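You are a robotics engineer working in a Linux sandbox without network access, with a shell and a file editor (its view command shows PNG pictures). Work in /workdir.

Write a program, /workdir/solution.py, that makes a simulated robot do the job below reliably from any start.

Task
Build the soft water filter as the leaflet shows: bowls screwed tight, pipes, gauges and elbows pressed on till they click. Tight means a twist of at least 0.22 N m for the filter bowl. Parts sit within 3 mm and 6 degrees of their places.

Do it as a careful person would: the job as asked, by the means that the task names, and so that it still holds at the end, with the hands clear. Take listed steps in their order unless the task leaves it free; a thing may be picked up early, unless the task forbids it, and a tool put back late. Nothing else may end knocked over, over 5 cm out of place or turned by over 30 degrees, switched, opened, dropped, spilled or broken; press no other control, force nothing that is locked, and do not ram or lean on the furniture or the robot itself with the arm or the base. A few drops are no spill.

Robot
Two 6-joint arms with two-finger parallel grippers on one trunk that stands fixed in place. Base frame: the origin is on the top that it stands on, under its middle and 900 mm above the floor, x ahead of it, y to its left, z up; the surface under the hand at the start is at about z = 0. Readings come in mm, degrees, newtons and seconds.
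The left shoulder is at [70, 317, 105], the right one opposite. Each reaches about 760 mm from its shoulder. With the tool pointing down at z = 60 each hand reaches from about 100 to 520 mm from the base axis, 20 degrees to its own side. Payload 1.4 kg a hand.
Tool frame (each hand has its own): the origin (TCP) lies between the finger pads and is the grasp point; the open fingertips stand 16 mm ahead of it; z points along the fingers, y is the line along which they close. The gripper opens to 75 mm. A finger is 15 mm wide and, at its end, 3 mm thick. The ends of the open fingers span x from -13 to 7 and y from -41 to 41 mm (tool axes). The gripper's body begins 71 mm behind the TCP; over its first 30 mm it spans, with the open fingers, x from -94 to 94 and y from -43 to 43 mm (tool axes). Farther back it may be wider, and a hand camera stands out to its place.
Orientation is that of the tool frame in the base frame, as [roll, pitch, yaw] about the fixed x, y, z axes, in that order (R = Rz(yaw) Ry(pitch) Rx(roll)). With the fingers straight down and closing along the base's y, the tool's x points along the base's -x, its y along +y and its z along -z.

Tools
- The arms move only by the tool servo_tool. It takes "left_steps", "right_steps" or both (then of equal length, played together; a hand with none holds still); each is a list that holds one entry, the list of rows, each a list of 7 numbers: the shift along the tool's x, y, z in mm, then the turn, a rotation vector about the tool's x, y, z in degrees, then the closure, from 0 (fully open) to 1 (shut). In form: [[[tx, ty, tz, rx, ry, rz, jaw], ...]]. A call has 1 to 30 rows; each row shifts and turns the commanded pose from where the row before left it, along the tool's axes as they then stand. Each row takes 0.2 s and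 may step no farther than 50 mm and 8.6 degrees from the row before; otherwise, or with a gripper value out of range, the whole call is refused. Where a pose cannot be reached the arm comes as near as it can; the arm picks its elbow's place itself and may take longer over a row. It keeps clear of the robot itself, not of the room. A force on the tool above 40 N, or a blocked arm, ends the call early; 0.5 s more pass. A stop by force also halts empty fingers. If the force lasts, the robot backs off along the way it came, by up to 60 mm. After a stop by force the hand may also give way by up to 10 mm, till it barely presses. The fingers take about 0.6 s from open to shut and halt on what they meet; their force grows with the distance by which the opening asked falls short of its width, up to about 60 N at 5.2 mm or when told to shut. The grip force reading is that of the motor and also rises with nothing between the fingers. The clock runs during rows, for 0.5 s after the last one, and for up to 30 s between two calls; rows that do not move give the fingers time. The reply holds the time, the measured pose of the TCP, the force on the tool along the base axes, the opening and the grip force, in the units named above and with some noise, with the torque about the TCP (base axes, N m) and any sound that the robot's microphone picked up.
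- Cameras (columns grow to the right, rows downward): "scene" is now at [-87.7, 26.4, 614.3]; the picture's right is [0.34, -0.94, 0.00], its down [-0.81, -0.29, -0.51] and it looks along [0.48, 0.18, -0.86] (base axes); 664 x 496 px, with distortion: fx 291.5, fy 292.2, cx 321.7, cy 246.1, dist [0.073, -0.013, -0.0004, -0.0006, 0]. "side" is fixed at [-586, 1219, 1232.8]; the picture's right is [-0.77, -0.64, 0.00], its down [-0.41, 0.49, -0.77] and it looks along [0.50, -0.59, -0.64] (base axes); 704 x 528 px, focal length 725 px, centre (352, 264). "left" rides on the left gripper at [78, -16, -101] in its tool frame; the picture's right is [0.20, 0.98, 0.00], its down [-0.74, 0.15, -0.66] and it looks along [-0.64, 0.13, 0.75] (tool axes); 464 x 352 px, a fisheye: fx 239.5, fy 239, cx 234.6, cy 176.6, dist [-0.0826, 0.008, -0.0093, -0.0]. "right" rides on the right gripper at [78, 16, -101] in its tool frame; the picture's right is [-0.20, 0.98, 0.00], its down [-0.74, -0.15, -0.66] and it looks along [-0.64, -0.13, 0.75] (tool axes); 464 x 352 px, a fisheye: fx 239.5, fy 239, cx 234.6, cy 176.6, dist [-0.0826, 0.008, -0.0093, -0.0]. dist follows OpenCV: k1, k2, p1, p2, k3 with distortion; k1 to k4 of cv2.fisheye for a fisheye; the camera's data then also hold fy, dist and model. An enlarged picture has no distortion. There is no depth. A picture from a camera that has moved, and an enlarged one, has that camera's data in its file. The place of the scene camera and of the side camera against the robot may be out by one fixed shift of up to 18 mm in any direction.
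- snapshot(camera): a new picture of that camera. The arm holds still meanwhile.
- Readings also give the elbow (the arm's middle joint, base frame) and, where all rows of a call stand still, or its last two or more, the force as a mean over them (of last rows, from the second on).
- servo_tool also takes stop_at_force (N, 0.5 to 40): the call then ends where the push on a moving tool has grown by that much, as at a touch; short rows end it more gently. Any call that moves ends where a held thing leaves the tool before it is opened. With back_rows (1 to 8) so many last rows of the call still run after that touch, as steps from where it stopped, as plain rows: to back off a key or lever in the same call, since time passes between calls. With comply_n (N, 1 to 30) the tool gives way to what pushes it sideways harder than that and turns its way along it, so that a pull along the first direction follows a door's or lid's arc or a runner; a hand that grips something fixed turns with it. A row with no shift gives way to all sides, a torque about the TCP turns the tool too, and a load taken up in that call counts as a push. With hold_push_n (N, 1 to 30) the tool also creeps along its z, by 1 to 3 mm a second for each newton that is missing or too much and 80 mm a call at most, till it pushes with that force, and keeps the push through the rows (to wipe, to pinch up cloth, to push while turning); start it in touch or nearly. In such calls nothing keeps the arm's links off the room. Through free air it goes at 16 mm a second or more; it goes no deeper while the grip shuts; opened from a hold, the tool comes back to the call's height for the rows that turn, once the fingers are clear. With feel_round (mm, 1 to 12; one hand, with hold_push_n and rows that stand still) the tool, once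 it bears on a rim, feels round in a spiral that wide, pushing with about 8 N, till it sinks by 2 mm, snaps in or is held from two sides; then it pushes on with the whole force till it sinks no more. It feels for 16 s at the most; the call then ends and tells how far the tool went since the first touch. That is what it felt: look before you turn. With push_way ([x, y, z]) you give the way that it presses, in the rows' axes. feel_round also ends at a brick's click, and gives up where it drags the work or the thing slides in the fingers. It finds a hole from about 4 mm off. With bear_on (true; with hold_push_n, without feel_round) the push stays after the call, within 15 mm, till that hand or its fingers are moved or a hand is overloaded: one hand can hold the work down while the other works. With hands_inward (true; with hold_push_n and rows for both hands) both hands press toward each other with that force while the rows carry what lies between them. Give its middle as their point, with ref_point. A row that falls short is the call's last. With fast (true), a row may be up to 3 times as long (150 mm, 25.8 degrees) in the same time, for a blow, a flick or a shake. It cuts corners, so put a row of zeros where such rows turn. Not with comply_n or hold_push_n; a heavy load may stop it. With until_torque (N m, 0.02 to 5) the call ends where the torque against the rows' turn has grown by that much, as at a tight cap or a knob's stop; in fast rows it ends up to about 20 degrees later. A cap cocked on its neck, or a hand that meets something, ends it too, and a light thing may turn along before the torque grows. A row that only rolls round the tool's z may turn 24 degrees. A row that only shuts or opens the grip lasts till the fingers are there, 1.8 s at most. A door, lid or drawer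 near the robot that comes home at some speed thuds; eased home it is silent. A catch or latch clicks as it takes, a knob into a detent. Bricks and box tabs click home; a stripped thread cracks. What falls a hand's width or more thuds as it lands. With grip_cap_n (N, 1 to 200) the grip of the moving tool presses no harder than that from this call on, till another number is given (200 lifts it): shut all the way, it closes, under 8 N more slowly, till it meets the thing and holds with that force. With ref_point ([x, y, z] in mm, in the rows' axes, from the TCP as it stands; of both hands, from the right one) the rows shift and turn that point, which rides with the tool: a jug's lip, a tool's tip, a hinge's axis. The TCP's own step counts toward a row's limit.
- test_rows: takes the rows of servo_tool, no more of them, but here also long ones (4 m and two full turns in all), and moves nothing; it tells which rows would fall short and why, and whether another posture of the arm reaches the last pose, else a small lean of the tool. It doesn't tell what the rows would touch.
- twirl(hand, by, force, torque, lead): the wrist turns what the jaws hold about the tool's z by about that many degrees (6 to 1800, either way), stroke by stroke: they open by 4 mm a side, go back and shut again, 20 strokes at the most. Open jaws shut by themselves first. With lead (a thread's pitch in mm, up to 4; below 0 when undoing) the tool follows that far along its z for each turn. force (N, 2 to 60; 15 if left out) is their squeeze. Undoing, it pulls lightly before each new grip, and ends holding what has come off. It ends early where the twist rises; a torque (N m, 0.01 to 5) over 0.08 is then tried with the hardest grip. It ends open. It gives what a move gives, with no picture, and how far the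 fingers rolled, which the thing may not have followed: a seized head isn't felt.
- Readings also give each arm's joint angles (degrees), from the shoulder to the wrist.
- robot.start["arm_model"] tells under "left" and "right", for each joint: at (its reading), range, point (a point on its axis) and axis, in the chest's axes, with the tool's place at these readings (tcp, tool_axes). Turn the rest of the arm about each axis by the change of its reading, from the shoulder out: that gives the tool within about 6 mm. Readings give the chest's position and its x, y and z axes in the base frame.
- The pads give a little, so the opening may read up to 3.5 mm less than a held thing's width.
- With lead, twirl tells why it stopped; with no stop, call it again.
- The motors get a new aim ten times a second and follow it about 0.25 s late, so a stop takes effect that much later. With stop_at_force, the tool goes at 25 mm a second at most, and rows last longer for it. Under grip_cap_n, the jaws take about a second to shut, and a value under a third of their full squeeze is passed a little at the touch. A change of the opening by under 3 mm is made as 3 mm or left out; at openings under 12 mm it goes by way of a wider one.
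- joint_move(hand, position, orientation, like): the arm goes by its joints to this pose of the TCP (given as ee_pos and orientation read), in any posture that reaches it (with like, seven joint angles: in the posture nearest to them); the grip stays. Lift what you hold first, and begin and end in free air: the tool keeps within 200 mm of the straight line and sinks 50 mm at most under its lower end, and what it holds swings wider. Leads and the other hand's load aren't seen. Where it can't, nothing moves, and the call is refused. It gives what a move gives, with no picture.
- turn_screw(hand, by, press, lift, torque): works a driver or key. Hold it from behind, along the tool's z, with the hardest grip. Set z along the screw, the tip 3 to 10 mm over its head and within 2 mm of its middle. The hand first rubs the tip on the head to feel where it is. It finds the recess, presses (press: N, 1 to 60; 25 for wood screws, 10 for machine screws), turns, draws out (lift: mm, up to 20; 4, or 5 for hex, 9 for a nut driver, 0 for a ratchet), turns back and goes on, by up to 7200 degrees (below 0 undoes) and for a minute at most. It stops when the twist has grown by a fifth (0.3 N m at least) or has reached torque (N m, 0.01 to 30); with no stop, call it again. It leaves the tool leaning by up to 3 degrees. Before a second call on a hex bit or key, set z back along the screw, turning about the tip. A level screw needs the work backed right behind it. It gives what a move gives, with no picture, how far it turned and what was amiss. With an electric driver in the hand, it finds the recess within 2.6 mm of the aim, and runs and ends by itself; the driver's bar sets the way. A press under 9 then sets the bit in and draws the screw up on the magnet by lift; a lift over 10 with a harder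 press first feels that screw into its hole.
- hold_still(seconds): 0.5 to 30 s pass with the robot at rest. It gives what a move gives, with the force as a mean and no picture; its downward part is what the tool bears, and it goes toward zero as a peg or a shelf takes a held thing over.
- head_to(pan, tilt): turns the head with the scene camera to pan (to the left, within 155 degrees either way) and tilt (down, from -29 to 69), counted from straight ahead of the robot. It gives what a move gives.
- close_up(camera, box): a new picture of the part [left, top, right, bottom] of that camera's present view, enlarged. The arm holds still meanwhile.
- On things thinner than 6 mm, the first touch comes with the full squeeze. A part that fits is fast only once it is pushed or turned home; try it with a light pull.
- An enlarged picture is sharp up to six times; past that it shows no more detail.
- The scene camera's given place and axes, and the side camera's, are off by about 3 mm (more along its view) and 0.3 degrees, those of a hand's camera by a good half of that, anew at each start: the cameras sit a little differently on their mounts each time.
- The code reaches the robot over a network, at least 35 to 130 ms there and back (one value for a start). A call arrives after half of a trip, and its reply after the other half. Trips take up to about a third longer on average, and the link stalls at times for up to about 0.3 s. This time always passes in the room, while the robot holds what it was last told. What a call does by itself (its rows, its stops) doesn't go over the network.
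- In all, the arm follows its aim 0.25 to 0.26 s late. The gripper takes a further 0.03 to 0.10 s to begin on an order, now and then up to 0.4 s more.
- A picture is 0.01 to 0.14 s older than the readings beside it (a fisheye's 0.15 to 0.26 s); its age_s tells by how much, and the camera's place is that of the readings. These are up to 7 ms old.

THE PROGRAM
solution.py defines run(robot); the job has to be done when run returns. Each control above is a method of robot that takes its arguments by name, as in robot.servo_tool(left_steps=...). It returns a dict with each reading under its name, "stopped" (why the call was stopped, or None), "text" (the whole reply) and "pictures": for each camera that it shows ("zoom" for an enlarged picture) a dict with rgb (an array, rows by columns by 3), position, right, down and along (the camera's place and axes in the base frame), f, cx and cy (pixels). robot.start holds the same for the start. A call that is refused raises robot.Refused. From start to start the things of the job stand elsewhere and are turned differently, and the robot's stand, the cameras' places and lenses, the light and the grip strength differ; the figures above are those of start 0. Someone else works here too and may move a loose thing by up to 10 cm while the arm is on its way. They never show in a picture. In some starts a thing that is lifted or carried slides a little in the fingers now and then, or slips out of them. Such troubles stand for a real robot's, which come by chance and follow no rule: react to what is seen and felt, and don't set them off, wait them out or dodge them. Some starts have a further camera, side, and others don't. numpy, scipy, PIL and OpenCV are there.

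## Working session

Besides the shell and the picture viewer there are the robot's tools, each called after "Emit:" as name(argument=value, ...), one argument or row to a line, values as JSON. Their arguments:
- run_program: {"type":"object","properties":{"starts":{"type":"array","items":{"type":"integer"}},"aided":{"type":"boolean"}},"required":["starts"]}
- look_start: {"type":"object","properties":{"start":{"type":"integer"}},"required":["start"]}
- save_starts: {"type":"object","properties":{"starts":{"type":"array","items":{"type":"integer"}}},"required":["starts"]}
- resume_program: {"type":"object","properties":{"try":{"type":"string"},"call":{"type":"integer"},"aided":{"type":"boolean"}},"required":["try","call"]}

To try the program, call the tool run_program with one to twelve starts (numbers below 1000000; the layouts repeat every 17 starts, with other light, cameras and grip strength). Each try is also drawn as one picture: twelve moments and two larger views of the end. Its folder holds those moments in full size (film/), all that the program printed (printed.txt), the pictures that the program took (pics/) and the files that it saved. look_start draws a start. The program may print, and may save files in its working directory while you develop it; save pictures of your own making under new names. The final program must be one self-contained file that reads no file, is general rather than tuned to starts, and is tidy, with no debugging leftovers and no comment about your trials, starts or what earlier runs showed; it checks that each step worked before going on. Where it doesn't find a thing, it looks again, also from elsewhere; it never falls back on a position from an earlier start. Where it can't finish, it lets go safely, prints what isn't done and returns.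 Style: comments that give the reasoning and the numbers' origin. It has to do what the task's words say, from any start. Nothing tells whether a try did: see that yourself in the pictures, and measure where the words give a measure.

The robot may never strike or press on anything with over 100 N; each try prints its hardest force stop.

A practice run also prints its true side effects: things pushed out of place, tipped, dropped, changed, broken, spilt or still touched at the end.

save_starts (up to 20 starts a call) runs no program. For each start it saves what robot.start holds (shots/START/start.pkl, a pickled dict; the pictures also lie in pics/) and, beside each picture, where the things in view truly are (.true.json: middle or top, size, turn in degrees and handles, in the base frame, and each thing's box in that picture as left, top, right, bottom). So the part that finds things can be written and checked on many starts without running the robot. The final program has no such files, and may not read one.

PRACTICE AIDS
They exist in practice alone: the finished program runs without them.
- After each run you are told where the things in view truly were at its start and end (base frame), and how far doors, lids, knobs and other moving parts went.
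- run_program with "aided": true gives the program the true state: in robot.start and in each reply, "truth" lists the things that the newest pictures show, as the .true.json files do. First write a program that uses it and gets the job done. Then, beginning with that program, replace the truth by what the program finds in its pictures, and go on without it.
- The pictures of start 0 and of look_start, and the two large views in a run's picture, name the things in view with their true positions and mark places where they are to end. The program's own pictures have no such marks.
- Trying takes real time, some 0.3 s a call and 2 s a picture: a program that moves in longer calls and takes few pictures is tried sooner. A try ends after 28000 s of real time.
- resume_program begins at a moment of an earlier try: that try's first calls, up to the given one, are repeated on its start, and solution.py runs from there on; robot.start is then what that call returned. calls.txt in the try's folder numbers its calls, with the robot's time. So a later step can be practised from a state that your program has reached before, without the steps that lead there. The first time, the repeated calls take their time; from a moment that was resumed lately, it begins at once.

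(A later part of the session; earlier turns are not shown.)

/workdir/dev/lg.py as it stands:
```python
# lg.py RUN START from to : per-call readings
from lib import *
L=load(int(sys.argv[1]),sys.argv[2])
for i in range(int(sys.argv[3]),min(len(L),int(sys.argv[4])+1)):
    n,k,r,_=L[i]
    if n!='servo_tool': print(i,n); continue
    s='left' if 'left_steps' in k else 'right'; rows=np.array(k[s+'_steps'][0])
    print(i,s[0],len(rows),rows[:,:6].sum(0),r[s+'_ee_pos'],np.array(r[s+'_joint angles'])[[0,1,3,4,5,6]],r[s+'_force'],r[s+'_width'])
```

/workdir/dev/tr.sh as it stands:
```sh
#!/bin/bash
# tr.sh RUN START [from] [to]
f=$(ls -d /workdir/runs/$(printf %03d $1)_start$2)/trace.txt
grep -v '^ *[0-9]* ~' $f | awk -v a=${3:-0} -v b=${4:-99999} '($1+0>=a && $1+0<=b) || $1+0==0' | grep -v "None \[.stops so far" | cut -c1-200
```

```bash
cd /workdir/dev; cat src/d_arm.py; cat e15.py
```

```text
# ---------------------------------------------------------------------------
# The arms
# ---------------------------------------------------------------------------

class Trouble(Exception):
    """A step did not go as meant; the caller may look again and repeat it."""


def hand_pose(place, yaw, pitch):
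    """Fingers down, leaning by pitch toward the heading yaw; the camera is on the near side."""
    return pose(place, turn(yaw * UP) @ turn(-pitch * Y_AXIS) @ np.diag([-1., 1, -1]))


class Arm:
    """One arm: its kinematics, how its readings err, and its motion.

    The readings are up to 6 degrees off, so a Kalman filter learns from the hand camera's views
    of the block: six joint offsets, the sag of three joints, the place of the base, and a rest
    that only holds near the posture in which it was seen.
    """

    JOINTS = [0, 1, 3, 4, 5, 6]  # the third of the seven readings is a placeholder
    OFFSETS, SAG, BASE, REST = slice(0, 6), slice(6, 9), slice(9, 15), slice(15, 24)
    PRIOR = np.array([1.5, 1.5, 1.5, 2.5, 2.5, 2.5, 0.15, 0.2, 1, 12, 12, 12, 0.4, 0.4, 0.1,
                      0.1, 0.1, 0.1, 0.15, 0.15, 0.15, 0.4, 0.4, 0.4])
    # N m per degree (the torque reading over the lag), and the degrees that friction holds a joint back.
    STIFFNESS = np.array([1.4, 1.4, 1.4, 0.175, 0.175, 0.175])
    FRICTION = np.array([0.18, 0.46, 0.5, 0.33, 0.3, 0.27])
    FULL_OPENING = 75.0

    def __init__(self, robot, side):
        self.robot, self.side = robot, side
        model, chest = robot.start["arm_model"][side], np.array(robot.start["chest position"])
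        self.rest_joints = np.array(model["at"])[self.JOINTS]
        # The robot keeps each joint 1.5 degrees inside its range.
        self.limits = np.array(model["range"])[self.JOINTS] + (1.7, -1.7)
        self.limits[2, 0] = max(self.limits[2, 0], 20)  # a straighter elbow is hard to steer
        self.pivots = np.array(model["point"])[self.JOINTS] + chest
        self.axes = unit(np.array(model["axis"])[self.JOINTS])
        left, _, right = np.linalg.svd(np.array(model["tool_axes"]).T)
        self.rest_tool = pose(model["tcp"] + chest, left @ right)
        self.base = self.pivots[0] * (1, 1, 0)
        self.lens = robot.start["pictures"][side]
        self.read_mount = self.mount = inverse(self.rest_tool) @ camera_pose(self.lens)
        self.errors, self.covariance = np.zeros(len(self.PRIOR)), np.diag(self.PRIOR ** 2)
        self.joints, self.lag = self.rest_joints, np.zeros(6)  # lag: commanded less read angles
        self.opening, self.balance, self.clicks = self.FULL_OPENING, np.ones(3), 0
        self.reading, self.parked = robot.start, False
        self.part = self.grip = self.held = None  # what the fingers hold, how, and its pose in the tool
        self.source = None  # its pose when they took it

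    # ----- kinematics

    def chain(self, joints):
        """The tool's pose, and the joints' pivots and axes."""
        frame, pivots, axes = np.eye(4), [], []
        for pivot, axis, angle in zip(self.pivots, self.axes, joints - self.rest_joints):
            pivots.append(apply(frame, pivot))
            axes.append(frame[:3, :3] @ axis)
            rotation = turn(axis * angle)
            frame = frame @ pose(pivot - rotation @ pivot, rotation)
        return frame @ self.rest_tool, np.array(pivots), np.array(axes)

    @staticmethod
    def jacobian(point, pivots, axes):
        return np.vstack([np.cross(axes, point - pivots).T * RAD, axes.T])

    def loads(self, joints):
        """Rough gravity torques; the filter learns their scale."""
        tool, pivots, axes = self.chain(joints)
        centres = np.array([pivots[1:3].mean(0), pivots[2:4].mean(0), pivots[3], pivots[4],
                            apply(tool, (-40, 0, -110))])
        weights = np.outer([0.009, 0.009, 0.004, 0.004, 0.007], -UP)  # N, scaled from mm to m
        return np.array([np.cross(centres[j - 1:] - pivots[j], weights[j - 1:]).sum(0) @ axes[j]
                         for j in (1, 2, 3)])

    def corrections(self, joints):
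        """What to add to the read angles, and the frame in which the arm then stands."""
        rest, base = self.errors[self.REST], self.errors[self.BASE]
        angles = self.errors[self.OFFSETS] + rest[:6]
        angles[1:4] += self.errors[self.SAG] * self.loads(joints)
        return angles, nudged(pose(self.base), base + np.r_[rest[6:], 0, 0, 0]) @ pose(-self.base)

    def tool_at(self, joints):
        angles, stand = self.corrections(joints)
        return stand @ self.chain(joints + angles)[0]

    @property
    def tool(self):
        """Where the tool truly is, as far as is known."""
        return self.tool_at(self.joints)

    def nearest(self, goal, seed=None, firmness=4.0, margin=0.0):
        """The readings within the joints' limits that bring the tool nearest to the goal.

        A degree of its turn counts as `firmness` mm.
        """
        if seed is None:  # a bent arm that faces the goal
            seed = np.array([0, 15, 90, 60, 90, 0.])
            ahead = heading(self.chain(seed)[0][:3, 3] - self.base)
            seed[0] = (heading(goal[:3, 3] - self.base) - ahead) * self.axes[0, 2]
        low, high = self.limits[:, 0] + margin, self.limits[:, 1] - margin
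        joints, weights = seed.clip(low, high), np.repeat([1, firmness], 3)
        for _ in range(2):
            angles, stand = self.corrections(joints)
            aim = inverse(stand) @ goal
            for _ in range(15):
                tool, pivots, axes = self.chain(joints + angles)
                miss = difference(aim, tool) * weights
                slope = self.jacobian(tool[:3, 3], pivots, axes) * weights[:, None]
                for _ in range(3):
                    step = np.linalg.solve(slope.T @ slope + 0.002 * np.eye(6), slope.T @ miss)
                    stuck = ((joints <= low) & (step < 0)) | ((joints >= high) & (step > 0))
                    if not stuck.any():
                        break
                    slope[:, stuck] = 0
                joints = (joints + step * 30 / max(30, np.abs(step).max())).clip(low, high)
                if np.abs(step).max() < 0.05:
                    break
        return joints

    def room(self, joints):
        """Degrees to the nearest joint limit."""
        return np.minimum(joints - self.limits[:, 0], self.limits[:, 1] - joints).min()

    def foot_gap(self, joints):
        """How far the hand is from where the robot stops it, lest it meet its own arm.

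        The limits are those of test_rows: the camera's body keeps 64 mm from the upper arm and stays
        over or beside the foot's plate, and the fingers keep 140 mm from the foot's axis.
        """
        tool, (_, shoulder, elbow, *_), _ = self.chain(joints)
        camera = apply(tool, self.read_mount[:3, 3] + (3, 0, -11))
        upward = unit(elbow - shoulder)
        beside = camera - shoulder - max(0, (camera - shoulder) @ upward) * upward
        return min(np.linalg.norm(beside) - 64, max(np.linalg.norm((camera - self.base)[:2]) - 130, camera[2] - 70),
                   np.linalg.norm((tool[:3, 3] - self.base)[:2]) - 140)

    def solve(self, goal, seed=None):
        """The readings at which the tool is truly at the goal, or None."""
        joints = self.nearest(goal, seed)
        return joints if np.abs(difference(goal, self.tool_at(joints))).max() < 0.5 else None

    def stretch(self, joints, force, point):
        """How far to aim past the joints' angles to push down with a force at a point of the tool.

        Where the robot would refuse that aim, the push leans outward, by up to 12 degrees.
        """
        tool, pivots, axes = self.chain(joints)
        slope = self.jacobian(apply(tool, point), pivots, axes)[:3] * 1e-3 / RAD / self.STIFFNESS
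        for lean in np.linspace(0, 0.21, 8):
            stretch = force * (lean * unit((tool[:3, 3] - self.base) * (1, 1, 0)) - UP) @ slope
            if not force or self.foot_gap(joints + stretch) > 10:
                break
        return stretch

    # ----- what the camera teaches

    def sensitivity(self, point):
        """How the hand's pose about a point depends on each error."""
        angles, stand = self.corrections(self.joints)
        _, pivots, axes = self.chain(self.joints + angles)
        slope = self.jacobian(point, apply(stand, pivots), axes @ stand[:3, :3].T)
        return np.hstack([slope, slope[:, 1:4] * self.loads(self.joints), lever(point - self.base),
                          slope, np.eye(6)[:, :3]])

    def doubt(self, point):
        """The covariance of the hand's pose about a point."""
        slope = self.sensitivity(point)
        return slope @ self.covariance @ slope.T

    def slack(self, slide, swivel):
        """The covariance of what is held, which may slide and swivel between the pads."""
        tool = self.tool
        axes = lever((tool @ self.held)[:3, 3] - apply(tool, (0, 0, 10))) @ np.kron(np.eye(2), tool[:3, :3])
        return axes @ np.diag(np.square([slide, 0.6, slide, 1, swivel, 1 + swivel / 5])) @ axes.T

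    def learn(self, fit, true_frame, leeway=0.0):
        """Corrects the errors by a fit of something whose pose is known to within a covariance."""
        slope = self.sensitivity(true_frame[:3, 3])
        doubt = slope @ self.covariance @ slope.T + leeway
        gain = self.covariance @ slope.T @ np.linalg.inv(doubt)
        self.errors = self.errors + gain @ difference(true_frame, fit.frame)
        left = np.linalg.inv(np.linalg.inv(doubt) + fit.information)
        self.covariance = self.covariance - gain @ (doubt - left) @ gain.T

    def take_reading(self, tool, joints):
        """Sharpens joint readings (to 0.1 degree) by the tool's pose (to 0.1 mm)."""
        guess, pivots, axes = self.chain(joints)
        weights = np.array([0.5, 0.5, 0.5, 1, 1, 1])
        slope = self.jacobian(guess[:3, 3], pivots, axes) * weights[:, None]
        joints = joints + np.linalg.solve(slope.T @ slope + 0.3 * np.eye(6),
                                          slope.T @ (difference(tool, guess) * weights))
        moved = joints - self.joints
        keep = np.ones(len(self.errors))
        keep[self.REST] = np.exp(-np.abs(moved).max() / 15 - 0.02)
        self.errors = self.errors * keep
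        self.covariance = self.covariance * np.outer(keep, keep) + np.diag((1 - keep ** 2) * self.PRIOR ** 2)
        self.joints, self.lag = joints, self.lag - moved

    def view(self, points=None, border=0.0):
        """A view from the hand: the whole picture, or one enlarged to just hold the points."""
        for _ in range(3):
            before = self.tool
            picture = take_picture(self.robot, self.side, View(self.lens, before @ self.mount), points, border)
            self.take_reading(camera_pose(picture) @ inverse(self.read_mount), self.joints)
            # A picture is older than its reading, so it only counts once the arm has stopped creeping.
            if np.linalg.norm((self.tool - before)[:3, 3]) < 1.2:
                break
        return View(picture, self.tool @ self.mount, self.balance)

    def find_mount(self):
        """Corrects the camera's given place, some 2 mm off, by the open fingers."""
        view = View(self.view(apply(self.tool, FINGERTIPS.rows[:, :3]), 10).picture, self.read_mount)
        fit = Fit(view, FINGERTIPS, np.eye(4), spread(2, 2.5, 0.05, 0.05))
        trace("  mount", fit.frame[:3, 3], fit)
        if fit.support > 0.6:
            self.mount = inverse(fit.frame) @ self.read_mount

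    # ----- motion

    @property
    def width(self):
        return self.reading[self.side + "_width"]

    @property
    def touching(self):
        """Whether the hand bears on something; friction alone reads less than 6 N."""
        return np.linalg.norm(self.reading[self.side + "_force"]) > 6

    @property
    def twist(self):
        """The torque on the tool about the vertical."""
        return self.reading[self.side + "_wrist_torque"][2]

    def send(self, rows, aims, **options):
        """Plays rows. aims: the commanded joint angles before the first of them and after each."""
        try:
            reply = self.robot.servo_tool(**{self.side + "_steps": [rows]}, **options)
        except self.robot.Refused as refusal:
            raise Trouble(f"the {self.side} arm refused a move: {refusal}")
        roll, pitch, yaw = reply[self.side + "_orientation"]
        rotation = turn(yaw * UP) @ turn(pitch * Y_AXIS) @ turn(roll * X_AXIS)
        # A row that falls short is the call's last, and the command stays near the row before it.
        short = re.search(r"row (\d+): .*short by ([\d.]+) mm", reply["text"])
        played, shortfall = (int(short[1]) - 1, float(short[2])) if short else (len(rows), 0)
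        self.reading, self.lag = reply, aims[played] - self.joints
        self.clicks += "snap" in reply["text"] or "click" in reply["text"]
        self.take_reading(pose(reply[self.side + "_ee_pos"], rotation),
                          np.array(reply[self.side + "_joint angles"])[self.JOINTS])
        if "commanded pose is now the measured one" in reply["text"] or short and not self.touching:
            self.lag = np.zeros(6)
        if reply["stopped"] or shortfall + np.abs(rows)[played + 1:, :3].sum() > 6:
            raise Trouble(f"the {self.side} arm was stopped: {reply['stopped'] or 'out of reach'}")

    def command(self, aims, pause=0):
        """Plays commanded joint angles, one set a row, and then rests for some rows."""
        closure = 1 - self.opening / self.FULL_OPENING
        rows = [self.joints + self.lag]
        for aim in [*aims, *[aims[-1]] * pause]:
            # A row may be 50 mm and 8.6 degrees long.
            step = difference(self.chain(aim)[0], self.chain(rows[-1])[0])
            count = int(max(np.linalg.norm(step[:3]) / 45, np.linalg.norm(step[3:]) / 8)) + 1
            rows += list(np.linspace(rows[-1], aim, count + 1)[1:])
        for first in range(0, len(rows) - 1, 30):
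            batch = rows[first:first + 31]
            frames = [self.chain(aim)[0] for aim in batch]
            steps = [inverse(before) @ after for before, after in zip(frames, frames[1:])]
            self.send([np.r_[step[:3, 3], angle_vector(step[:3, :3]), closure].tolist() for step in steps], batch)

    def follow(self, path, speed=25.0, stretch=0.0, pause=2, free=False):
        """Moves along a list of joint readings, at most `speed` mm a row, easing in and out.

        Each joint is aimed past its goal by its friction, and by the stretch of a push.
        The pause lets the arm settle, since a picture is up to 0.26 s old.
        free: nothing is meant to be touched on the way.
        """
        path = np.array([self.joints, *path])
        frames = [self.chain(joints)[0] for joints in path]
        steps = np.array([difference(after, before) for before, after in zip(frames, frames[1:])])
        sizes = np.maximum(np.linalg.norm(steps[:, :3], axis=1), 5 * np.linalg.norm(steps[:, 3:], axis=1))
        marks = np.r_[0, np.cumsum(sizes + 1e-6)]
        strain = self.lag - self.lag.clip(-self.FRICTION, self.FRICTION)
        count = int(np.ceil(1.5 * marks[-1] / speed + np.abs(stretch - strain).max() / 2))
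        shares = np.linspace(0, 1, count + 1)
        shares = shares ** 2 * (3 - 2 * shares)
        goals = np.array([np.interp(shares * marks[-1], marks, column) for column in path.T]).T
        drag, aims = np.zeros(6), []
        for share, before, goal in zip(shares[1:], goals, goals[1:]):
            # A joint stops within 0.15 degrees of its goal, so one that is within 0.1 is left at rest.
            drag = (drag + (goal - before) / 0.1).clip(-1, 1)
            aims.append(goal + drag * self.FRICTION + (1 - share) * strain + share * stretch)
        self.command(np.clip(aims, self.limits[:, 0], self.limits[:, 1]), pause)
        if free and not self.touching:
            # The lag is a sum over all rows so far, and drifts. In free air it is known: a joint
            # that has just slid lags by its friction, and one that sticks by no more.
            slid = (self.joints - path[0]) * drag > 0.1
            known = np.where(slid, np.sign(drag) * self.FRICTION, self.lag.clip(-self.FRICTION, self.FRICTION))
            self.lag = self.lag + np.where(slid, 0.2, 0.5) * (known - self.lag).clip(-1, 1)

    def line(self, goal):
        """Joint readings along the straight way to a pose, as far as the limits let the arm follow."""
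        step = difference(goal, self.tool)
        count = int(max(np.linalg.norm(step[:3]) / 12, np.linalg.norm(step[3:]) / 5)) + 1
        path = [self.joints]
        for number in range(1, count + 1):
            path.append(self.nearest(nudged(self.tool, step * number / count), path[-1], 1, 0.7))
        return path[1:]

    def move(self, goal, speed=20.0, force=0.0, free=False):
        """One straight move, ending in a downward push along the axis of what is held."""
        path = self.line(goal)
        point = np.zeros(3) if self.held is None else self.held[:3, 3]
        self.follow(path, speed, self.stretch(path[-1], force, point), free=free)

    def settle(self, goal, tolerance=0.7, tries=5):
        """Moves to a pose, and corrects till the mouth of what is held is over its place."""
        point = np.eye(4) if self.held is None else self.held
        for number in range(1, tries + 4):
            self.move(goal, 12, free=True)
            miss = difference(goal @ point, self.tool @ point)
            if np.linalg.norm(miss * (1, 1, 0.5, 0.4, 0.4, 0.4)) < tolerance:
                return
            if number >= tries and np.linalg.norm(miss[:3]) < 4:
                return
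        raise Trouble(f"the {self.side} hand does not get to its place")

    def descend(self, goal, tolerance):
        """Settles lower down, 10 mm at a time, so that anything unforeseen is met with under 14 N."""
        for height in np.arange(0, (self.tool - goal)[2, 3] - 3, 10)[::-1]:
            self.move(raised(goal, height), 12, free=True)
            trace("  descend", height, (self.tool - raised(goal, height))[:3, 3], self.reading[self.side + "_force"], level=2)
            if self.touching and (self.tool - goal)[2, 3] > height + 4:
                raise Trouble(f"something is in the {self.side} hand's way")
        self.settle(goal, tolerance)

    def set_fingers(self, opening, force=200):
        self.opening = float(np.clip(opening, 0, self.FULL_OPENING))
        row = [0.] * 6 + [1 - self.opening / self.FULL_OPENING]
        self.send([row] * 4, [self.joints + self.lag] * 5, grip_cap_n=force)


def take_picture(robot, camera, whole, points=None, border=0.0):
    """A snapshot, or a close-up of the points and a border (mm); `whole` is the camera's view."""
    if points is None:
        return robot.snapshot(camera=camera)["pictures"][camera]
    pixels = whole.project(points)
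    scale = whole.picture["f"] / np.linalg.norm(points - whole.frame[:3, 3], axis=1).min()
    low, high = pixels.min(0) - border * scale, pixels.max(0) + border * scale
    half = np.maximum(high - low, whole.size.max() / 6) / 2  # no sharper beyond six times
    middle = ((low + high) / 2).clip(20, whole.size - 20)
    corners = np.r_[(middle - half).clip(min=0), (middle + half).clip(max=whole.size)]
    return robot.close_up(camera=camera, box=corners.round().astype(int).tolist())["pictures"]["zoom"]


# a neighbour is put beside the next part, unknown to the program
Builder.ATTEMPTS=6
def screw(s,seat): seat.fast=True
Builder.screw=screw
_review=Builder.review
def review(s,seat,arm):
    h=_review(s,seat,arm)
    if seat.kind=='bowl': seat.part.frame=raised(s.bench.place_of(seat),h); return 0
    return h
Builder.review=review
BLIND=[False]; _near=Bench.stranger_near
Bench.stranger_near=lambda s,*a: _near(s,*a) and not BLIND[0]
def intrude(B,seat,rng):
    b=B.bench; plan=B.plan(b.loose(seat.kind),[seat],grips(seat.kind))
    if not plan: return
    part=plan.part; rad=lambda p:np.linalg.norm(p.shape.corners[:,:2],axis=1).max()
    for t in range(400):
        others=[o for o in b.loose() if o is not part and o.resting and o.kind!='ring']
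        if not others: return
        o=others[rng.integers(len(others))]
        a=heading(plan.pick.tool[:3,1])+180*rng.integers(2)+rng.normal(0,30)
        p=part.frame[:3,3]+turn(a*UP)@X_AXIS*(rad(part)+rad(o)+rng.uniform(4,10))
        if np.linalg.norm((p-o.frame[:3,3])[:2])>100 or outside(b.kit,p)>-15 or BLOCK.slab.distance(apply(inverse(b.block),p)*(1,1,0)-UP)<rad(o)+8: continue
        if any(np.linalg.norm((p-x.frame[:3,3])[:2])<rad(x)+rad(o)+4 for x in b.loose() if x not in (o,part)) or any(np.linalg.norm((p-g)[:2])<rad(o)+20 for g in b.pegs if np.linalg.norm((g-part.middle)[:2])>15): continue
        local=pose(apply(inverse(b.block),p)*(1,1,0)-BLOCK.THICKNESS*UP); old=o.frame
        try:
            B.stock_taken=True
            if B.shift(o,[Spot(o.kind,local,0)],grips(o.kind)):
                BLIND[0]=rng.random()<0.5; print('INTRUDER',o.kind,(p-part.frame[:3,3]).round(),'by',part.kind,'blind' if BLIND[0] else '')
                B.park_both(); o.frame=old; B.stock_taken=False; return
        except Trouble as e: print('harness',e); B.recover(); return
def main(R):
    rng=np.random.default_rng(int(R.start['pictures']['scene']['rgb'].sum()))
    B=Builder(R); B.prepare(); b=B.bench
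    for seat in b.seats[3:]:
        checkpoint(B,seat.name); BLIND[0]=False
        if not any(map(b.missing,SHAPES)) and seat is not b.seats[3]: intrude(B,seat,rng)
        B.work_on(seat)
        if not seat.done: break
    B.withdraw(); print('undone',[s.name for s in b.seats[3:] if not s.done])
```

```bash
cd /workdir/dev; cat src/f_plan.py
```

```text
# ---------------------------------------------------------------------------
# Planning: which hand takes a part, how, and by which way
# ---------------------------------------------------------------------------

class Grip:
    """One way to hold a part. frame: the tool's pose in the part's frame."""

    def __init__(self, tip, reach, yaw, pitch, width, offset=0.0, cost=0.0, base=np.eye(4)):
        """tip: how high over the base the fingers end; offset: along its y.

        The base is a level frame, by default the part's own. Its z axis passes through
        the middle of the pads at `reach` over the fingers' end.
        """
        # Leaning makes the front corner, at x = 7 and z = 16, the lowest point of a finger.
        sine, cosine = abs(np.sin(pitch * RAD)), np.cos(pitch * RAD)
        behind = min(5.5, 1.3 * reach / (sine + cosine))
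        pad = 7 - behind, 0, 16 - (reach - behind * sine) / cosine
        self.frame = base @ hand_pose(offset * Y_AXIS + (tip + reach) * UP, yaw, pitch) @ inverse(pose(pad))
        self.held = inverse(self.frame)  # the part's pose in the tool's frame
        self.tip, self.pitch, self.width, self.force, self.sink = tip, pitch, width, 200, 0.0
        self.over = np.eye(4)  # the part's pose in its seat's frame when it is let go
        # At 12 degrees of lean a downward push runs through the soft wrist's axis.
        self.cost = cost + ((pitch - 12) / 25) ** 2

    def fits(self, width):
        """Whether the fingers hold the part; the pads give by up to 3.5 mm."""
        return max(1.0, self.width - 6) < width < self.width + 2.5


def ring_grip(side, pitch, tip):
    """The ring squashes at a touch, so it is pinched by its wall.

    The inner finger then cannot pass the neck's rim. Instead the ring is tipped till its far
    side hooks behind the neck, and falls the rest of the way.
    """
    wall = side * 26.75
    grip = Grip(tip, 2.5 - tip, 0, pitch, 5, wall, cost=4 * (tip > 0))
    grip.force, grip.sink = 15, 1.5 * (tip > 0)
    grip.over = pose((0, wall, BLOCK.NECK_HEIGHT + 2 - tip), turn(side * 11 * X_AXIS)) @ pose(-wall * Y_AXIS)
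    return grip


# Nearly upright, so that the hand can go far round the bowl.
SCREW_GRIP = Grip(70, 8, 0, 6, 56.5)


def grips(kind):
    pitches = (0, 8, 15, 22, 30, 38, 45)
    if kind == "ring":
        # On its rack the fingers can pass the ring; on the board they cannot.
        return [ring_grip(side, pitch, tip) for side in (1, -1) for pitch in pitches for tip in (-2.5, 0.3)]
    if kind == "bowl":
        return [Grip(68, 8, 0, pitch, 56.5) for pitch in pitches]
    if kind == "gauge":
        return [Grip(20, 7, yaw, pitch, 34) for pitch in pitches for yaw in range(0, 360, 15)]
    if kind == "link pipe":
        return [Grip(11, 8, 0, pitch, 50) for pitch in pitches]
    if kind.endswith("elbow"):  # across the body, or from the body to the spout's end
        return [Grip(13, 8, yaw, pitch, *size) for pitch in pitches
                for yaw, size in ((90, (18,)), (270, (18,)), (0, (33, 7.5, 0.5)), (180, (33, 7.5, 0.5)))]
    return [Grip(48, 8, 0, pitch, 37) for pitch in pitches]


def level_grips(part, point, width, yaws, pitches):
    """Grips that close level on a point of a fallen part."""
    base = inverse(part.frame) @ pose(apply(part.frame, point), facing(part.frame))
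    return [Grip(-6, 6, yaw, pitch, width, base=base) for yaw in yaws for pitch in pitches]


def turning_grips(part, pitches):
    """Grips that close along a fallen part's y, so that leaning the hand stands it up."""
    point, width = {"bowl": ((0, 0, 60), 55), "gauge": ((0, 0, 28), 34), "pipe": ((0, 0, 22), 50),
                    "elbow": ((0, 7.5, 25), 33), "cartridge": ((0, 0, 48), 37)}[part.kind.split()[-1]]
    return level_grips(part, point, width, (0, 180), pitches)


def lying_grips(part):
    """All grips on a fallen part; a pipe may also be taken by the two ends of an upright."""
    pitches, length = range(-24, 49, 12), part.shape.height
    posts = {"pipe": (-16, 16), "elbow": (0,)}.get(part.kind.split()[-1], ())
    return turning_grips(part, pitches) + [
        grip for y in posts for grip in level_grips(part, (0, y, length / 2), length, (90, 270), pitches)]


class Option:
    """A pose of a hand, with its joint readings and its cost."""

    def __init__(self, tool, joints, cost):
        self.tool, self.joints, self.cost = tool, joints, cost


class Plan:
    """Which arm takes which part, with which grip and poses, to which seat."""

    def __init__(self, arm, part, grip, pick, seat, place):
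        self.arm, self.part, self.grip, self.pick, self.seat, self.place = arm, part, grip, pick, seat, place
        self.cost = grip.cost + pick.cost + seat.cost + place.cost


class Space:
    """What one arm has to keep clear of, as things stand."""

    FAR = 30.0  # gaps beyond this all count the same

    def __init__(self, bench, arm, without=None):
        self.bench, self.arm = bench, arm
        clouds = [apply(bench.block, BLOCK.skin)] + [apply(rack, RACK) for rack in bench.racks]
        clouds += [apply(part.frame, part.shape.skin) for part in bench.parts if part not in (without, arm.part)]
        for other in bench.arms:
            if other is not arm and other.parked:
                clouds.append(corners_of(hand_solids(other.tool, other.opening)))
        self.cloud, self.into_block = np.vstack(clouds), inverse(bench.block)
        self.movable = [(part.middle, part.shape.radius, part.top) for part in bench.loose() if part is not without]

    def gap(self, bodies):
        """The least distance from any of the (pose, solids) pairs to the things on the bench."""
        gap = self.FAR
        for frame, solids in bodies:
            local = (self.cloud - frame[:3, 3]) @ frame[:3, :3]
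            for solid in solids:
                corners = apply(frame, solid.points)
                gap = min(gap, corners[:, 2].min() - self.bench.board,
                          BLOCK.slab.distance(apply(self.into_block, corners)).min())
                near = ((local > solid.points.min(0) - gap) & (local < solid.points.max(0) + gap)).all(1)
                if near.any():
                    gap = min(gap, solid.distance(local[near]).min())
        return gap

    def loaded_hand(self, joints):
        """The hand and what it holds, as (pose, solids) pairs."""
        arm, tool = self.arm, self.arm.tool_at(joints)
        bodies = hand_solids(tool, max(arm.opening, arm.width))
        return bodies + [(tool @ arm.held, arm.part.shape.solids)] if arm.part else bodies

    def gap_at(self, joints):
        return self.gap(self.loaded_hand(joints))

    def headroom(self, bodies):
        """How high the bodies are over the loose parts, wherever within 100 mm someone may have put these."""
        points = corners_of(bodies)
        return min([points[np.linalg.norm((points - middle)[:, :2], axis=1) < 100 + radius, 2].min(initial=np.inf) - top
                    for middle, radius, top in self.movable], default=np.inf)

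    def overhang(self, bodies):
        """How far the hand sticks out past the kit, where other things may stand unmeasured."""
        return max(0, outside(self.bench.area, corners_of(bodies)).max())

    def option(self, tool, openings, lift, force=0.0, point=None):
        """Rates a pose of the hand that is reached from `lift` mm above; None if it is ruled out."""
        arm = self.arm
        outward = tool[:3, 3] - arm.base
        # The wrist rolls 118 degrees either way, and the arm is 760 mm long.
        if np.linalg.norm(outward[:2]) > 680 or unit(outward[:2]) @ (tool[1, 1], -tool[0, 1]) < -0.6:
            return None
        if min(np.linalg.norm((tool[:3, 3] - other.base)[:2]) for other in self.bench.arms) < 140:
            return None  # neither foot lets the fingers come nearer
        hand = hand_solids(tool, openings[0])
        gap = self.gap(hand + hand_solids(tool, openings[1])[:2])
        joints = arm.solve(tool) if gap > 0 else None
        above = None if joints is None else arm.solve(raised(tool, lift), joints)
        if above is None:
            return None
        aims = [joints, above] + ([joints + arm.stretch(joints, force, point)] if force else [])
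        room, foot = min(map(arm.room, aims)), min(map(arm.foot_gap, aims))
        if room < 0.5 or foot < 2:
            return None
        cost = sum((weight * max(0, 1 - margin / ample)) ** 2
                   for margin, ample, weight in ((gap, 12, 2), (room, 11, 1.6), (foot, 20, 2)))
        cost += (self.overhang(hand) / 25) ** 2 + (joints[5] / 110) ** 2 + 5 * (self.gap([(tool, [SIGHT])]) < 0)
        cost += (max(0, 60 - above[2]) / 11) ** 2  # a nearly straight arm creeps and steers badly
        return Option(tool, joints, cost)

    def options(self, frame, period, relative, *needs):
        """The usable poses of the hand relative to a part, turned in any way that looks the same."""
        options = [self.option(spun(frame, spin) @ relative, *needs) for spin in range(0, 360, period or 15)]
        return list(filter(None, options))

    def picks(self, part, grip):
        period = 360 if part.fallen or part.kind == "gauge" else part.shape.period
        return self.options(part.frame, period, grip.frame, (grip.width + 14, grip.width), 12)

    def places(self, seat, grip, held):
        """The poses of the hand at which a part, held like that, is on a seat."""
        return self.options(self.bench.place_of(seat), seat.period, seat.letting_go(grip, held),
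                            (grip.width + 10, grip.width), max(12, seat.entry + 4), seat.force, held[:3, 3])

    def leg(self, start, end):
        """A way between two postures: the wrist turns evenly while the tool goes straight, or round the foot."""
        arm = self.arm
        first, last = arm.chain(start)[0][:3, 3], arm.chain(end)[0][:3, 3]
        count = int(max(np.linalg.norm(last - first) / 15, np.abs(end - start).max() / 6)) + 1
        path = []
        for share in np.arange(1, count + 1) / count:
            joints, place = start + share * (end - start), first + share * (last - first)
            wanted = min(15, arm.foot_gap(start) + 50 * share, arm.foot_gap(end) + 50 * (1 - share))
            for number in range(6):
                if number > 1:
                    place += unit((place - arm.base) * (1, 1, 0)) * max(0, wanted - arm.foot_gap(joints))
                tool, pivots, axes = arm.chain(joints)
                slope = arm.jacobian(tool[:3, 3], pivots, axes)[:3, :3]
                joints[:3] += np.linalg.solve(slope.T @ slope + 0.05 * np.eye(3), slope.T @ (place - tool[:3, 3]))
            path.append(joints.clip(arm.limits[:, 0] + 0.5, arm.limits[:, 1] - 0.5))
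        return path

    def route(self, end):
        """Up, across and down to a posture, no higher than it takes to pass everything well."""
        arm = self.arm
        clearance = 25 if arm.part else 15  # a part may slide down between the fingers
        ends = [(joints, arm.tool_at(joints)) for joints in (arm.joints, end)]
        needed = min(clearance, self.gap_at(arm.joints) - 1, self.gap_at(end) - 1)
        best, best_gap = None, -np.inf
        for top in max(tool[2, 3] for _, tool in ends) + np.arange(0, 200, 15):
            first, second = [arm.nearest(raised(tool, top - tool[2, 3]), joints, 0.2, 1.5) for joints, tool in ends]
            across = self.leg(first, second)
            path = self.leg(arm.joints, first) + across + self.leg(second, end)
            # A part that may be in the way counts for less than one that is known to be.
            headroom = min(self.headroom(self.loaded_hand(joints)) for joints in across)
            gap = min(min(map(self.gap_at, across)) - clearance, (headroom - 10) / 100)
            if gap >= 0 or gap > best_gap:
                gap = min(gap, min(map(self.gap_at, path)) - needed)
            if gap > best_gap:
                best, best_gap = path, gap
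            if gap >= 0:
                break
        trace("  route top", top, "gap", best_gap, "needed", needed, level=1 if best_gap < 0 else 2)
        return best
```

```bash
cd /workdir/dev; cat sh.py | head -40; python3 lg.py 40 3 126 172 | cut -c1-260
```

```text
# python3 sh.py RUN START call call ... : overlays of the traced fits at those calls (or plain pictures)
from lib import *
run,st=int(sys.argv[1]),sys.argv[2]; L=load(run,st); F=fits(run,st,L); ims=[]
for c in sys.argv[3:]:
    plain=c.endswith('p'); c=int(c.rstrip('p')); G=[] if plain else [f for f in F if f.call==c][-6:]
    for f in G: ims.append(show(f,text='%d %s %s'%(c,f.kind[:8],f.text[-30:]),size=440))
    if not G:
        for p in L[c][2].get('pictures',{}).values():
            im=rgb(p)['rgb'][...,::-1]; im=cv2.resize(im,(440,int(440*im.shape[0]/im.shape[1]))); cv2.putText(im,str(c),(3,14),0,.5,(255,255,0),1); ims.append(im)
mont(ims,'/workdir/m.png',4)
126 close_up
127 l 3 [ 1.3 -0.4 -0.2 -0.  -0.3 -0.1] [365.7, 177.3, 144.8] [21.4 13.1 84.5 72.4 87.3 -6.7] [-0.3, 0.2, -0.5] 49.9
128 l 30 [ -44.1  322.1   49.5  -40.9  -19.2 -113.2] [248.9, 558.8, 145.6] [-49.3  -5.6 107.1  52.8 107.9  38.1] [1.6, 0.7, 0.6] 49.9
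129 l 7 [14.6  1.3 24.4 -0.3  0.5  0.3] [247.6, 558.5, 120.3] [-49.5  -5.6 112.9  47.2 107.9  38.1] [0.3, 0.8, 1.5] 49.9
130 l 4 [0. 0. 0. 0. 0. 0.] [247.7, 558.6, 119.6] [-49.5  -5.4 112.9  47.2 107.9  38.1] [0.0, -0.6, 0.1] 34.0
131 close_up
132 l 3 [ 5.7 -3.  -0.9  0.2 -0.3 -0.1] [250.0, 555.1, 115.3] [-48.6  -5.5 113.9  46.6 108.5  39.1] [0.6, 1.7, 0.8] 34.0
133 l 4 [ 6.2  1.6 11.8 -0.5  0.4  0. ] [249.5, 555.0, 105.9] [-48.6  -5.4 115.9  44.4 108.5  39.2] [-0.4, 0.4, 0.3] 34.0
134 l 4 [ 5.1  0.8  8.8 -0.1 -0.   0.4] [249.3, 555.7, 95.5] [-48.7  -5.  117.9  42.  108.5  39.2] [-0.3, -0.2, 1.0] 34.0
135 l 4 [ 5.4  0.1  8.4  0.  -0.1  0.2] [249.6, 556.2, 85.0] [-48.7  -4.5 119.9  39.4 108.5  39.1] [-1.0, -0.4, -0.3] 34.0
136 l 4 [ 5.1  0.4  8.4 -0.1 -0.1 -0.2] [249.8, 556.2, 75.2] [-48.7  -4.  121.7  37.1 108.5  39.1] [-0.1, -0.2, 0.2] 34.0
137 l 4 [ 4.8  1.1  8.7 -0.1 -0.1  0.1] [248.8, 555.3, 63.7] [-48.7  -3.3 123.7  34.7 108.6  39.1] [-1.7, -0.8, 0.0] 34.0
138 l 3 [-7.4 -2.5 -7.   0.7 -1.  -0.6] [247.7, 555.3, 64.5] [-48.7  -3.5 123.7  35.  108.9  39.2] [0.7, 0.3, -1.3] 34.0
139 close_up
140 l 4 [15.2  0.2 15.  -0.   1.2  1.1] [250.1, 554.4, 54.4] [-48.3  -3.1 125.9  31.7 108.8  39. ] [-0.5, 0.3, 0.9] 34.0
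141 l 4 [ 3.9  1.8  9.2 -0.3 -0.1 -0.7] [249.9, 556.4, 44.5] [-48.6  -1.8 127.1  29.5 108.8  39.3] [0.4, -0.2, 1.0] 34.0
142 l 3 [-0.2 -0.6 -4.4  0.5 -0.3  0.7] [251.1, 555.2, 44.7] [-48.3  -1.9 127.1  29.5 108.8  39.2] [0.6, 1.0, 0.6] 34.0
143 l 3 [-0.1  1.7  2.  -0.3  0.2 -0.5] [248.9, 554.3, 42.6] [-48.4  -1.9 127.5  29.5 108.8  39.2] [0.9, 0.8, 0.9] 34.0
144 l 3 [-5.7 -5.6 -3.5  0.8 -0.8 -0.1] [249.3, 554.1, 42.8] [-48.4  -1.9 127.5  29.5 108.7  39.1] [0.3, 0.1, 0.9] 34.0
145 l 3 [-0.9  0.5  0.5 -0.2 -0.1 -0.3] [249.6, 554.8, 43.2] [-48.4  -1.9 127.4  29.5 108.7  39.1] [0.3, -0.2, -0.7] 34.0
146 l 4 [0. 0. 0. 0. 0. 0.] [249.9, 554.8, 43.4] [-48.4  -1.9 127.3  29.5 108.7  39.1] [0.4, 0.7, 0.4] 16.8
147 close_up
148 l 4 [ -9.4   0.2 -18.3  -0.    0.1   0.2] [249.6, 553.3, 62.4] [-48.2  -3.5 124.2  34.4 108.8  39.2] [-0.1, 0.5, -0.7] 16.8
149 l 30 [ -6.8 -61.2   5.2  38.3   1.9  81.7] [311.8, 523.5, 113.6] [-48.4  -3.6 113.8  42.5  66.2 -41.7] [-8.1, -4.8, 23.9] 16.8
150 l 5 [ 3.9 -0.   6.   0.   0.  -0. ] [351.1, 558.5, 114.1] [-48.2  -0.7 115.7  26.5  64.4 -42.9] [3.1, 1.7, 7.9] 16.8
151 close_up
152 l 18 [12.7 -1.6 13.1  0.5 -3.9 -0.1] [335.8, 546.3, 78.3] [-49.8  -0.4 122.6  22.8  61.7 -44.2] [2.0, 0.2, 8.4] 16.8
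153 l 12 [ 1.2  0.8 -0.3 -0.4  0.4 -0.5] [335.2, 546.3, 78.1] [-49.9  -0.7 123.1  22.4  61.8 -43.6] [1.2, 0.9, 9.1] 16.8
154 l 12 [ 0. -0. -0.  0. -0. -0.] [334.9, 546.0, 78.1] [-49.9  -0.7 123.1  22.4  61.8 -43.4] [0.8, -0.7, 9.2] 16.8
155 l 12 [ 0. -0. -0.  0. -0. -0.] [334.7, 546.0, 78.1] [-49.9  -0.7 123.1  22.5  61.8 -43.4] [1.3, 0.0, 9.2] 16.8
156 l 12 [ 0. -0. -0.  0. -0. -0.] [334.5, 545.9, 78.1] [-50.   -0.7 123.   22.6  61.8 -43.4] [1.3, 0.5, 8.2] 16.8
157 l 12 [ 0. -0. -0.  0. -0. -0.] [334.3, 545.5, 78.0] [-49.9  -0.7 123.   22.7  61.8 -43.3] [1.0, 0.5, 8.4] 16.8
158 l 12 [ 0. -0. -0.  0. -0. -0.] [334.2, 545.3, 78.0] [-49.9  -0.7 123.   22.7  61.9 -43.3] [0.2, -0.5, 8.3] 16.8
159 l 12 [ 0. -0. -0.  0. -0. -0.] [334.1, 545.2, 78.0] [-49.9  -0.7 123.   22.8  61.9 -43.1] [-0.1, 0.7, 8.8] 16.8
160 l 4 [0. 0. 0. 0. 0. 0.] [334.1, 545.2, 78.0] [-49.9  -0.7 123.   22.8  61.9 -43.1] [0.0, -0.5, 9.1] 16.8
161 l 8 [-69.4  27.  -35.   -5.3  -9.    5.7] [334.8, 543.0, 106.0] [-49.6  -2.3 117.8  29.9  61.9 -43.1] [0.2, 0.7, -1.3] 16.8
162 l 15 [ 55.8   9.9  22.3  -3.8   9.1 -15.7] [304.9, 552.9, 79.1] [-52.2  -1.9 121.7  27.7  68.8 -31.8] [-1.2, -1.2, 7.0] 16.8
163 close_up
164 l 7 [ 9.9 -0.3 13.8  0.7 -0.6  0.3] [308.4, 553.8, 77.9] [-52.9  -2.2 123.3  24.8  66.5 -31.8] [-5.1, -3.0, 15.1] 16.8
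165 l 8 [ 0.  -0.4  0.4 -0.3  0.3  0.3] [309.7, 555.1, 77.6] [-52.9  -2.2 123.6  23.9  66.6 -31.8] [-5.7, -2.8, 15.2] 16.8
166 l 8 [ 0. -0. -0. -0.  0.  0.] [310.7, 556.7, 77.8] [-52.9  -2.2 123.7  23.2  66.6 -31.8] [-4.7, -2.4, 13.3] 16.8
167 l 8 [ 2.2 -1.6 -0.4  0.3  0.5 -0.2] [304.4, 570.6, 71.9] [-53.1  -1.2 124.   21.3  70.5 -32.9] [-4.4, 2.4, 9.1] 16.8
168 l 8 [-0.9 -1.9  0.2  0.5 -0.3 -0.5] [303.9, 572.5, 70.6] [-53.2  -1.1 124.2  20.7  70.9 -33. ] [-3.5, 1.6, 6.8] 16.8
169 l 9 [ 0. -0. -0. -0.  0.  0.] [304.1, 572.4, 70.3] [-53.1  -1.  124.2  20.7  70.9 -33. ] [-2.6, 3.0, 5.8] 16.8
170 l 9 [ 0. -0. -0. -0.  0.  0.] [304.0, 572.5, 69.5] [-53.1  -0.9 124.3  20.6  70.9 -33. ] [-4.1, 3.2, 6.1] 16.8
171 l 9 [ 0. -0. -0. -0.  0.  0.] [304.1, 572.7, 69.0] [-53.1  -0.8 124.3  20.5  71.  -33. ] [-2.7, 2.9, 5.6] 16.8
172 l 4 [0. 0. 0. 0. 0. 0.] [304.1, 572.7, 68.7] [-53.1  -0.8 124.3  20.5  71.  -33. ] [-2.6, 2.6, 5.3] 16.8
```

```bash
cd /workdir/dev; ./tr.sh 40 3 258 | grep -v "held inlet\|block left\|offset\|entered" | head -60; ls ../runs/040_start3
```

```text
 299  # sediment cartridge: the sediment cartridge does not go on
 300    gripped 16.8 57.7
 432  # sediment cartridge: the sediment cartridge does not go on
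 433    gripped 16.8 57.8
 444  # sediment cartridge: the left hand does not get to its place
 445    gripped 16.8 58.2
 561  # sediment cartridge: the sediment cartridge does not go on
 562    gripped 16.8 58.2
 687  # sediment cartridge: the sediment cartridge does not go on
 688    gripped 16.8 57.9
 695  # undone ['sediment cartridge', 'resin bowl', 'carbon bowl', 'sediment bowl', 'first link pipe', 'second link pipe', 'inlet gauge', 'outlet gauge', 'inlet elbow', 'outlet elbow']
calls.txt
ck_carbon_cartridge.pkl
ck_resin_cartridge.pkl
ck_sediment_cartridge.pkl
film
film.png
fits.pkl
log.pkl
pics
printed.txt
solution.py
trace.txt
```

```bash
cd /workdir/dev; ./tr.sh 40 0 | grep -n "#" | head -40; echo; ./tr.sh 40 6 | grep "#" | head -40; echo; ./tr.sh 40 11 | grep "#\|review" | tail -20
```

```text
58: 101  # INTRUDER inlet elbow [-32. -35.   0.] by carbon cartridge blind
88: 154  # INTRUDER gauge [-40.  20.   0.] by sediment cartridge 
92: 159  # sediment cartridge: something has come to stand beside the sediment cartridge
130: 234  # INTRUDER bowl [-61.   9.   0.] by bowl blind
140: 249  # resin bowl: the bowl does not show in the fingers
173: 301  # INTRUDER bowl [-2. 64.  0.] by bowl 
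177: 305  # carbon bowl: the bowl is not where it was
321: 522  # INTRUDER outlet elbow [ 38. -27.   0.] by gauge blind
324: 526  # inlet gauge: the gauge lies otherwise than planned for
387: 631  # inlet elbow: the inlet elbow lies otherwise than planned for
421: 693  # outlet elbow: the outlet elbow is not where it was
450: 749  # undone []

  95  # INTRUDER sediment cartridge [ 17. -41.   0.] by carbon cartridge blind
 108  # carbon cartridge: something is in the left hand's way
 183  # INTRUDER bowl [ 11. -55.   0.] by sediment cartridge blind
 220  # harness the bowl is not where it was
 371  # INTRUDER gauge [23. 47.  0.] by link pipe blind
 383  # first link pipe: something is in the left hand's way
 396  # first link pipe: the gauge lies otherwise than planned for
 409  # first link pipe: the gauge lies otherwise than planned for
 423  # first link pipe: the gauge lies otherwise than planned for
 601  # INTRUDER outlet elbow [ 39. -28.   0.] by gauge 
 605  # inlet gauge: the gauge lies otherwise than planned for
 711  # INTRUDER inlet elbow [29. 40.  0.] by gauge 
 750  # inlet elbow: the inlet elbow is not where it was
 792  # outlet elbow: the outlet elbow is not where it was
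 846  # undone []

 222    review [-0.2 -0.5  0.3] 0.47 -0.00 s0.98 c1.00 v0.68 q0.98 n64
 246  # INTRUDER bowl [16. 59.  0.] by bowl 
 251  # resin bowl: something has come to stand beside the bowl
 315    review [0.1 0.3 7.9] 0.23 0.01 s0.82 c0.80 v1.00 q0.70 n120
 317    review [0.3 0.4 7.9] 0.29 0.01 s0.82 c0.80 v1.00 q0.70 n120
 347  # INTRUDER bowl [-60.  23.   0.] by bowl blind
 357  # carbon bowl: something is in the left hand's way
 398    review [-0.2  0.2  7.7] 0.36 -0.01 s0.74 c0.82 v1.00 q0.64 n107
 400    review [-0.2  0.1  7.8] 0.43 -0.01 s0.83 c0.82 v1.00 q0.73 n121
 438    review [-0.2  0.3  7.5] 0.28 0.00 s0.86 c0.80 v1.00 q0.74 n127
 440    review [-0.2  0.2  7.9] 0.28 0.00 s0.88 c0.80 v1.00 q0.76 n130
 480    review [-1.2  0.1  0.4] 1.5 0.03 s0.87 c0.94 v1.00 q0.84 n157
 532    review [-0.5  0.5  0. ] 0.85 2.3 s0.82 c0.95 v1.00 q0.79 n147
 611    review [-0.4  0.6  0.6] 0.14 -0.01 s0.94 c0.89 v1.00 q0.86 n144
 633  # INTRUDER inlet elbow [-36.  35.   0.] by gauge blind
 637  # outlet gauge: the gauge lies otherwise than planned for
 681    review [-0.7 -0.7  0.6] 0.17 0.00 s0.97 c0.88 v1.00 q0.89 n150
 719    review [ 0.1 -0.   0.6] 0.58 0.50 s0.98 c0.75 v0.80 q0.81 n98
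 796    review [-0.3 -0.9  0.9] 0.54 -0.08 s0.98 c0.73 v1.00 q0.80 n121
 800  # undone []
```

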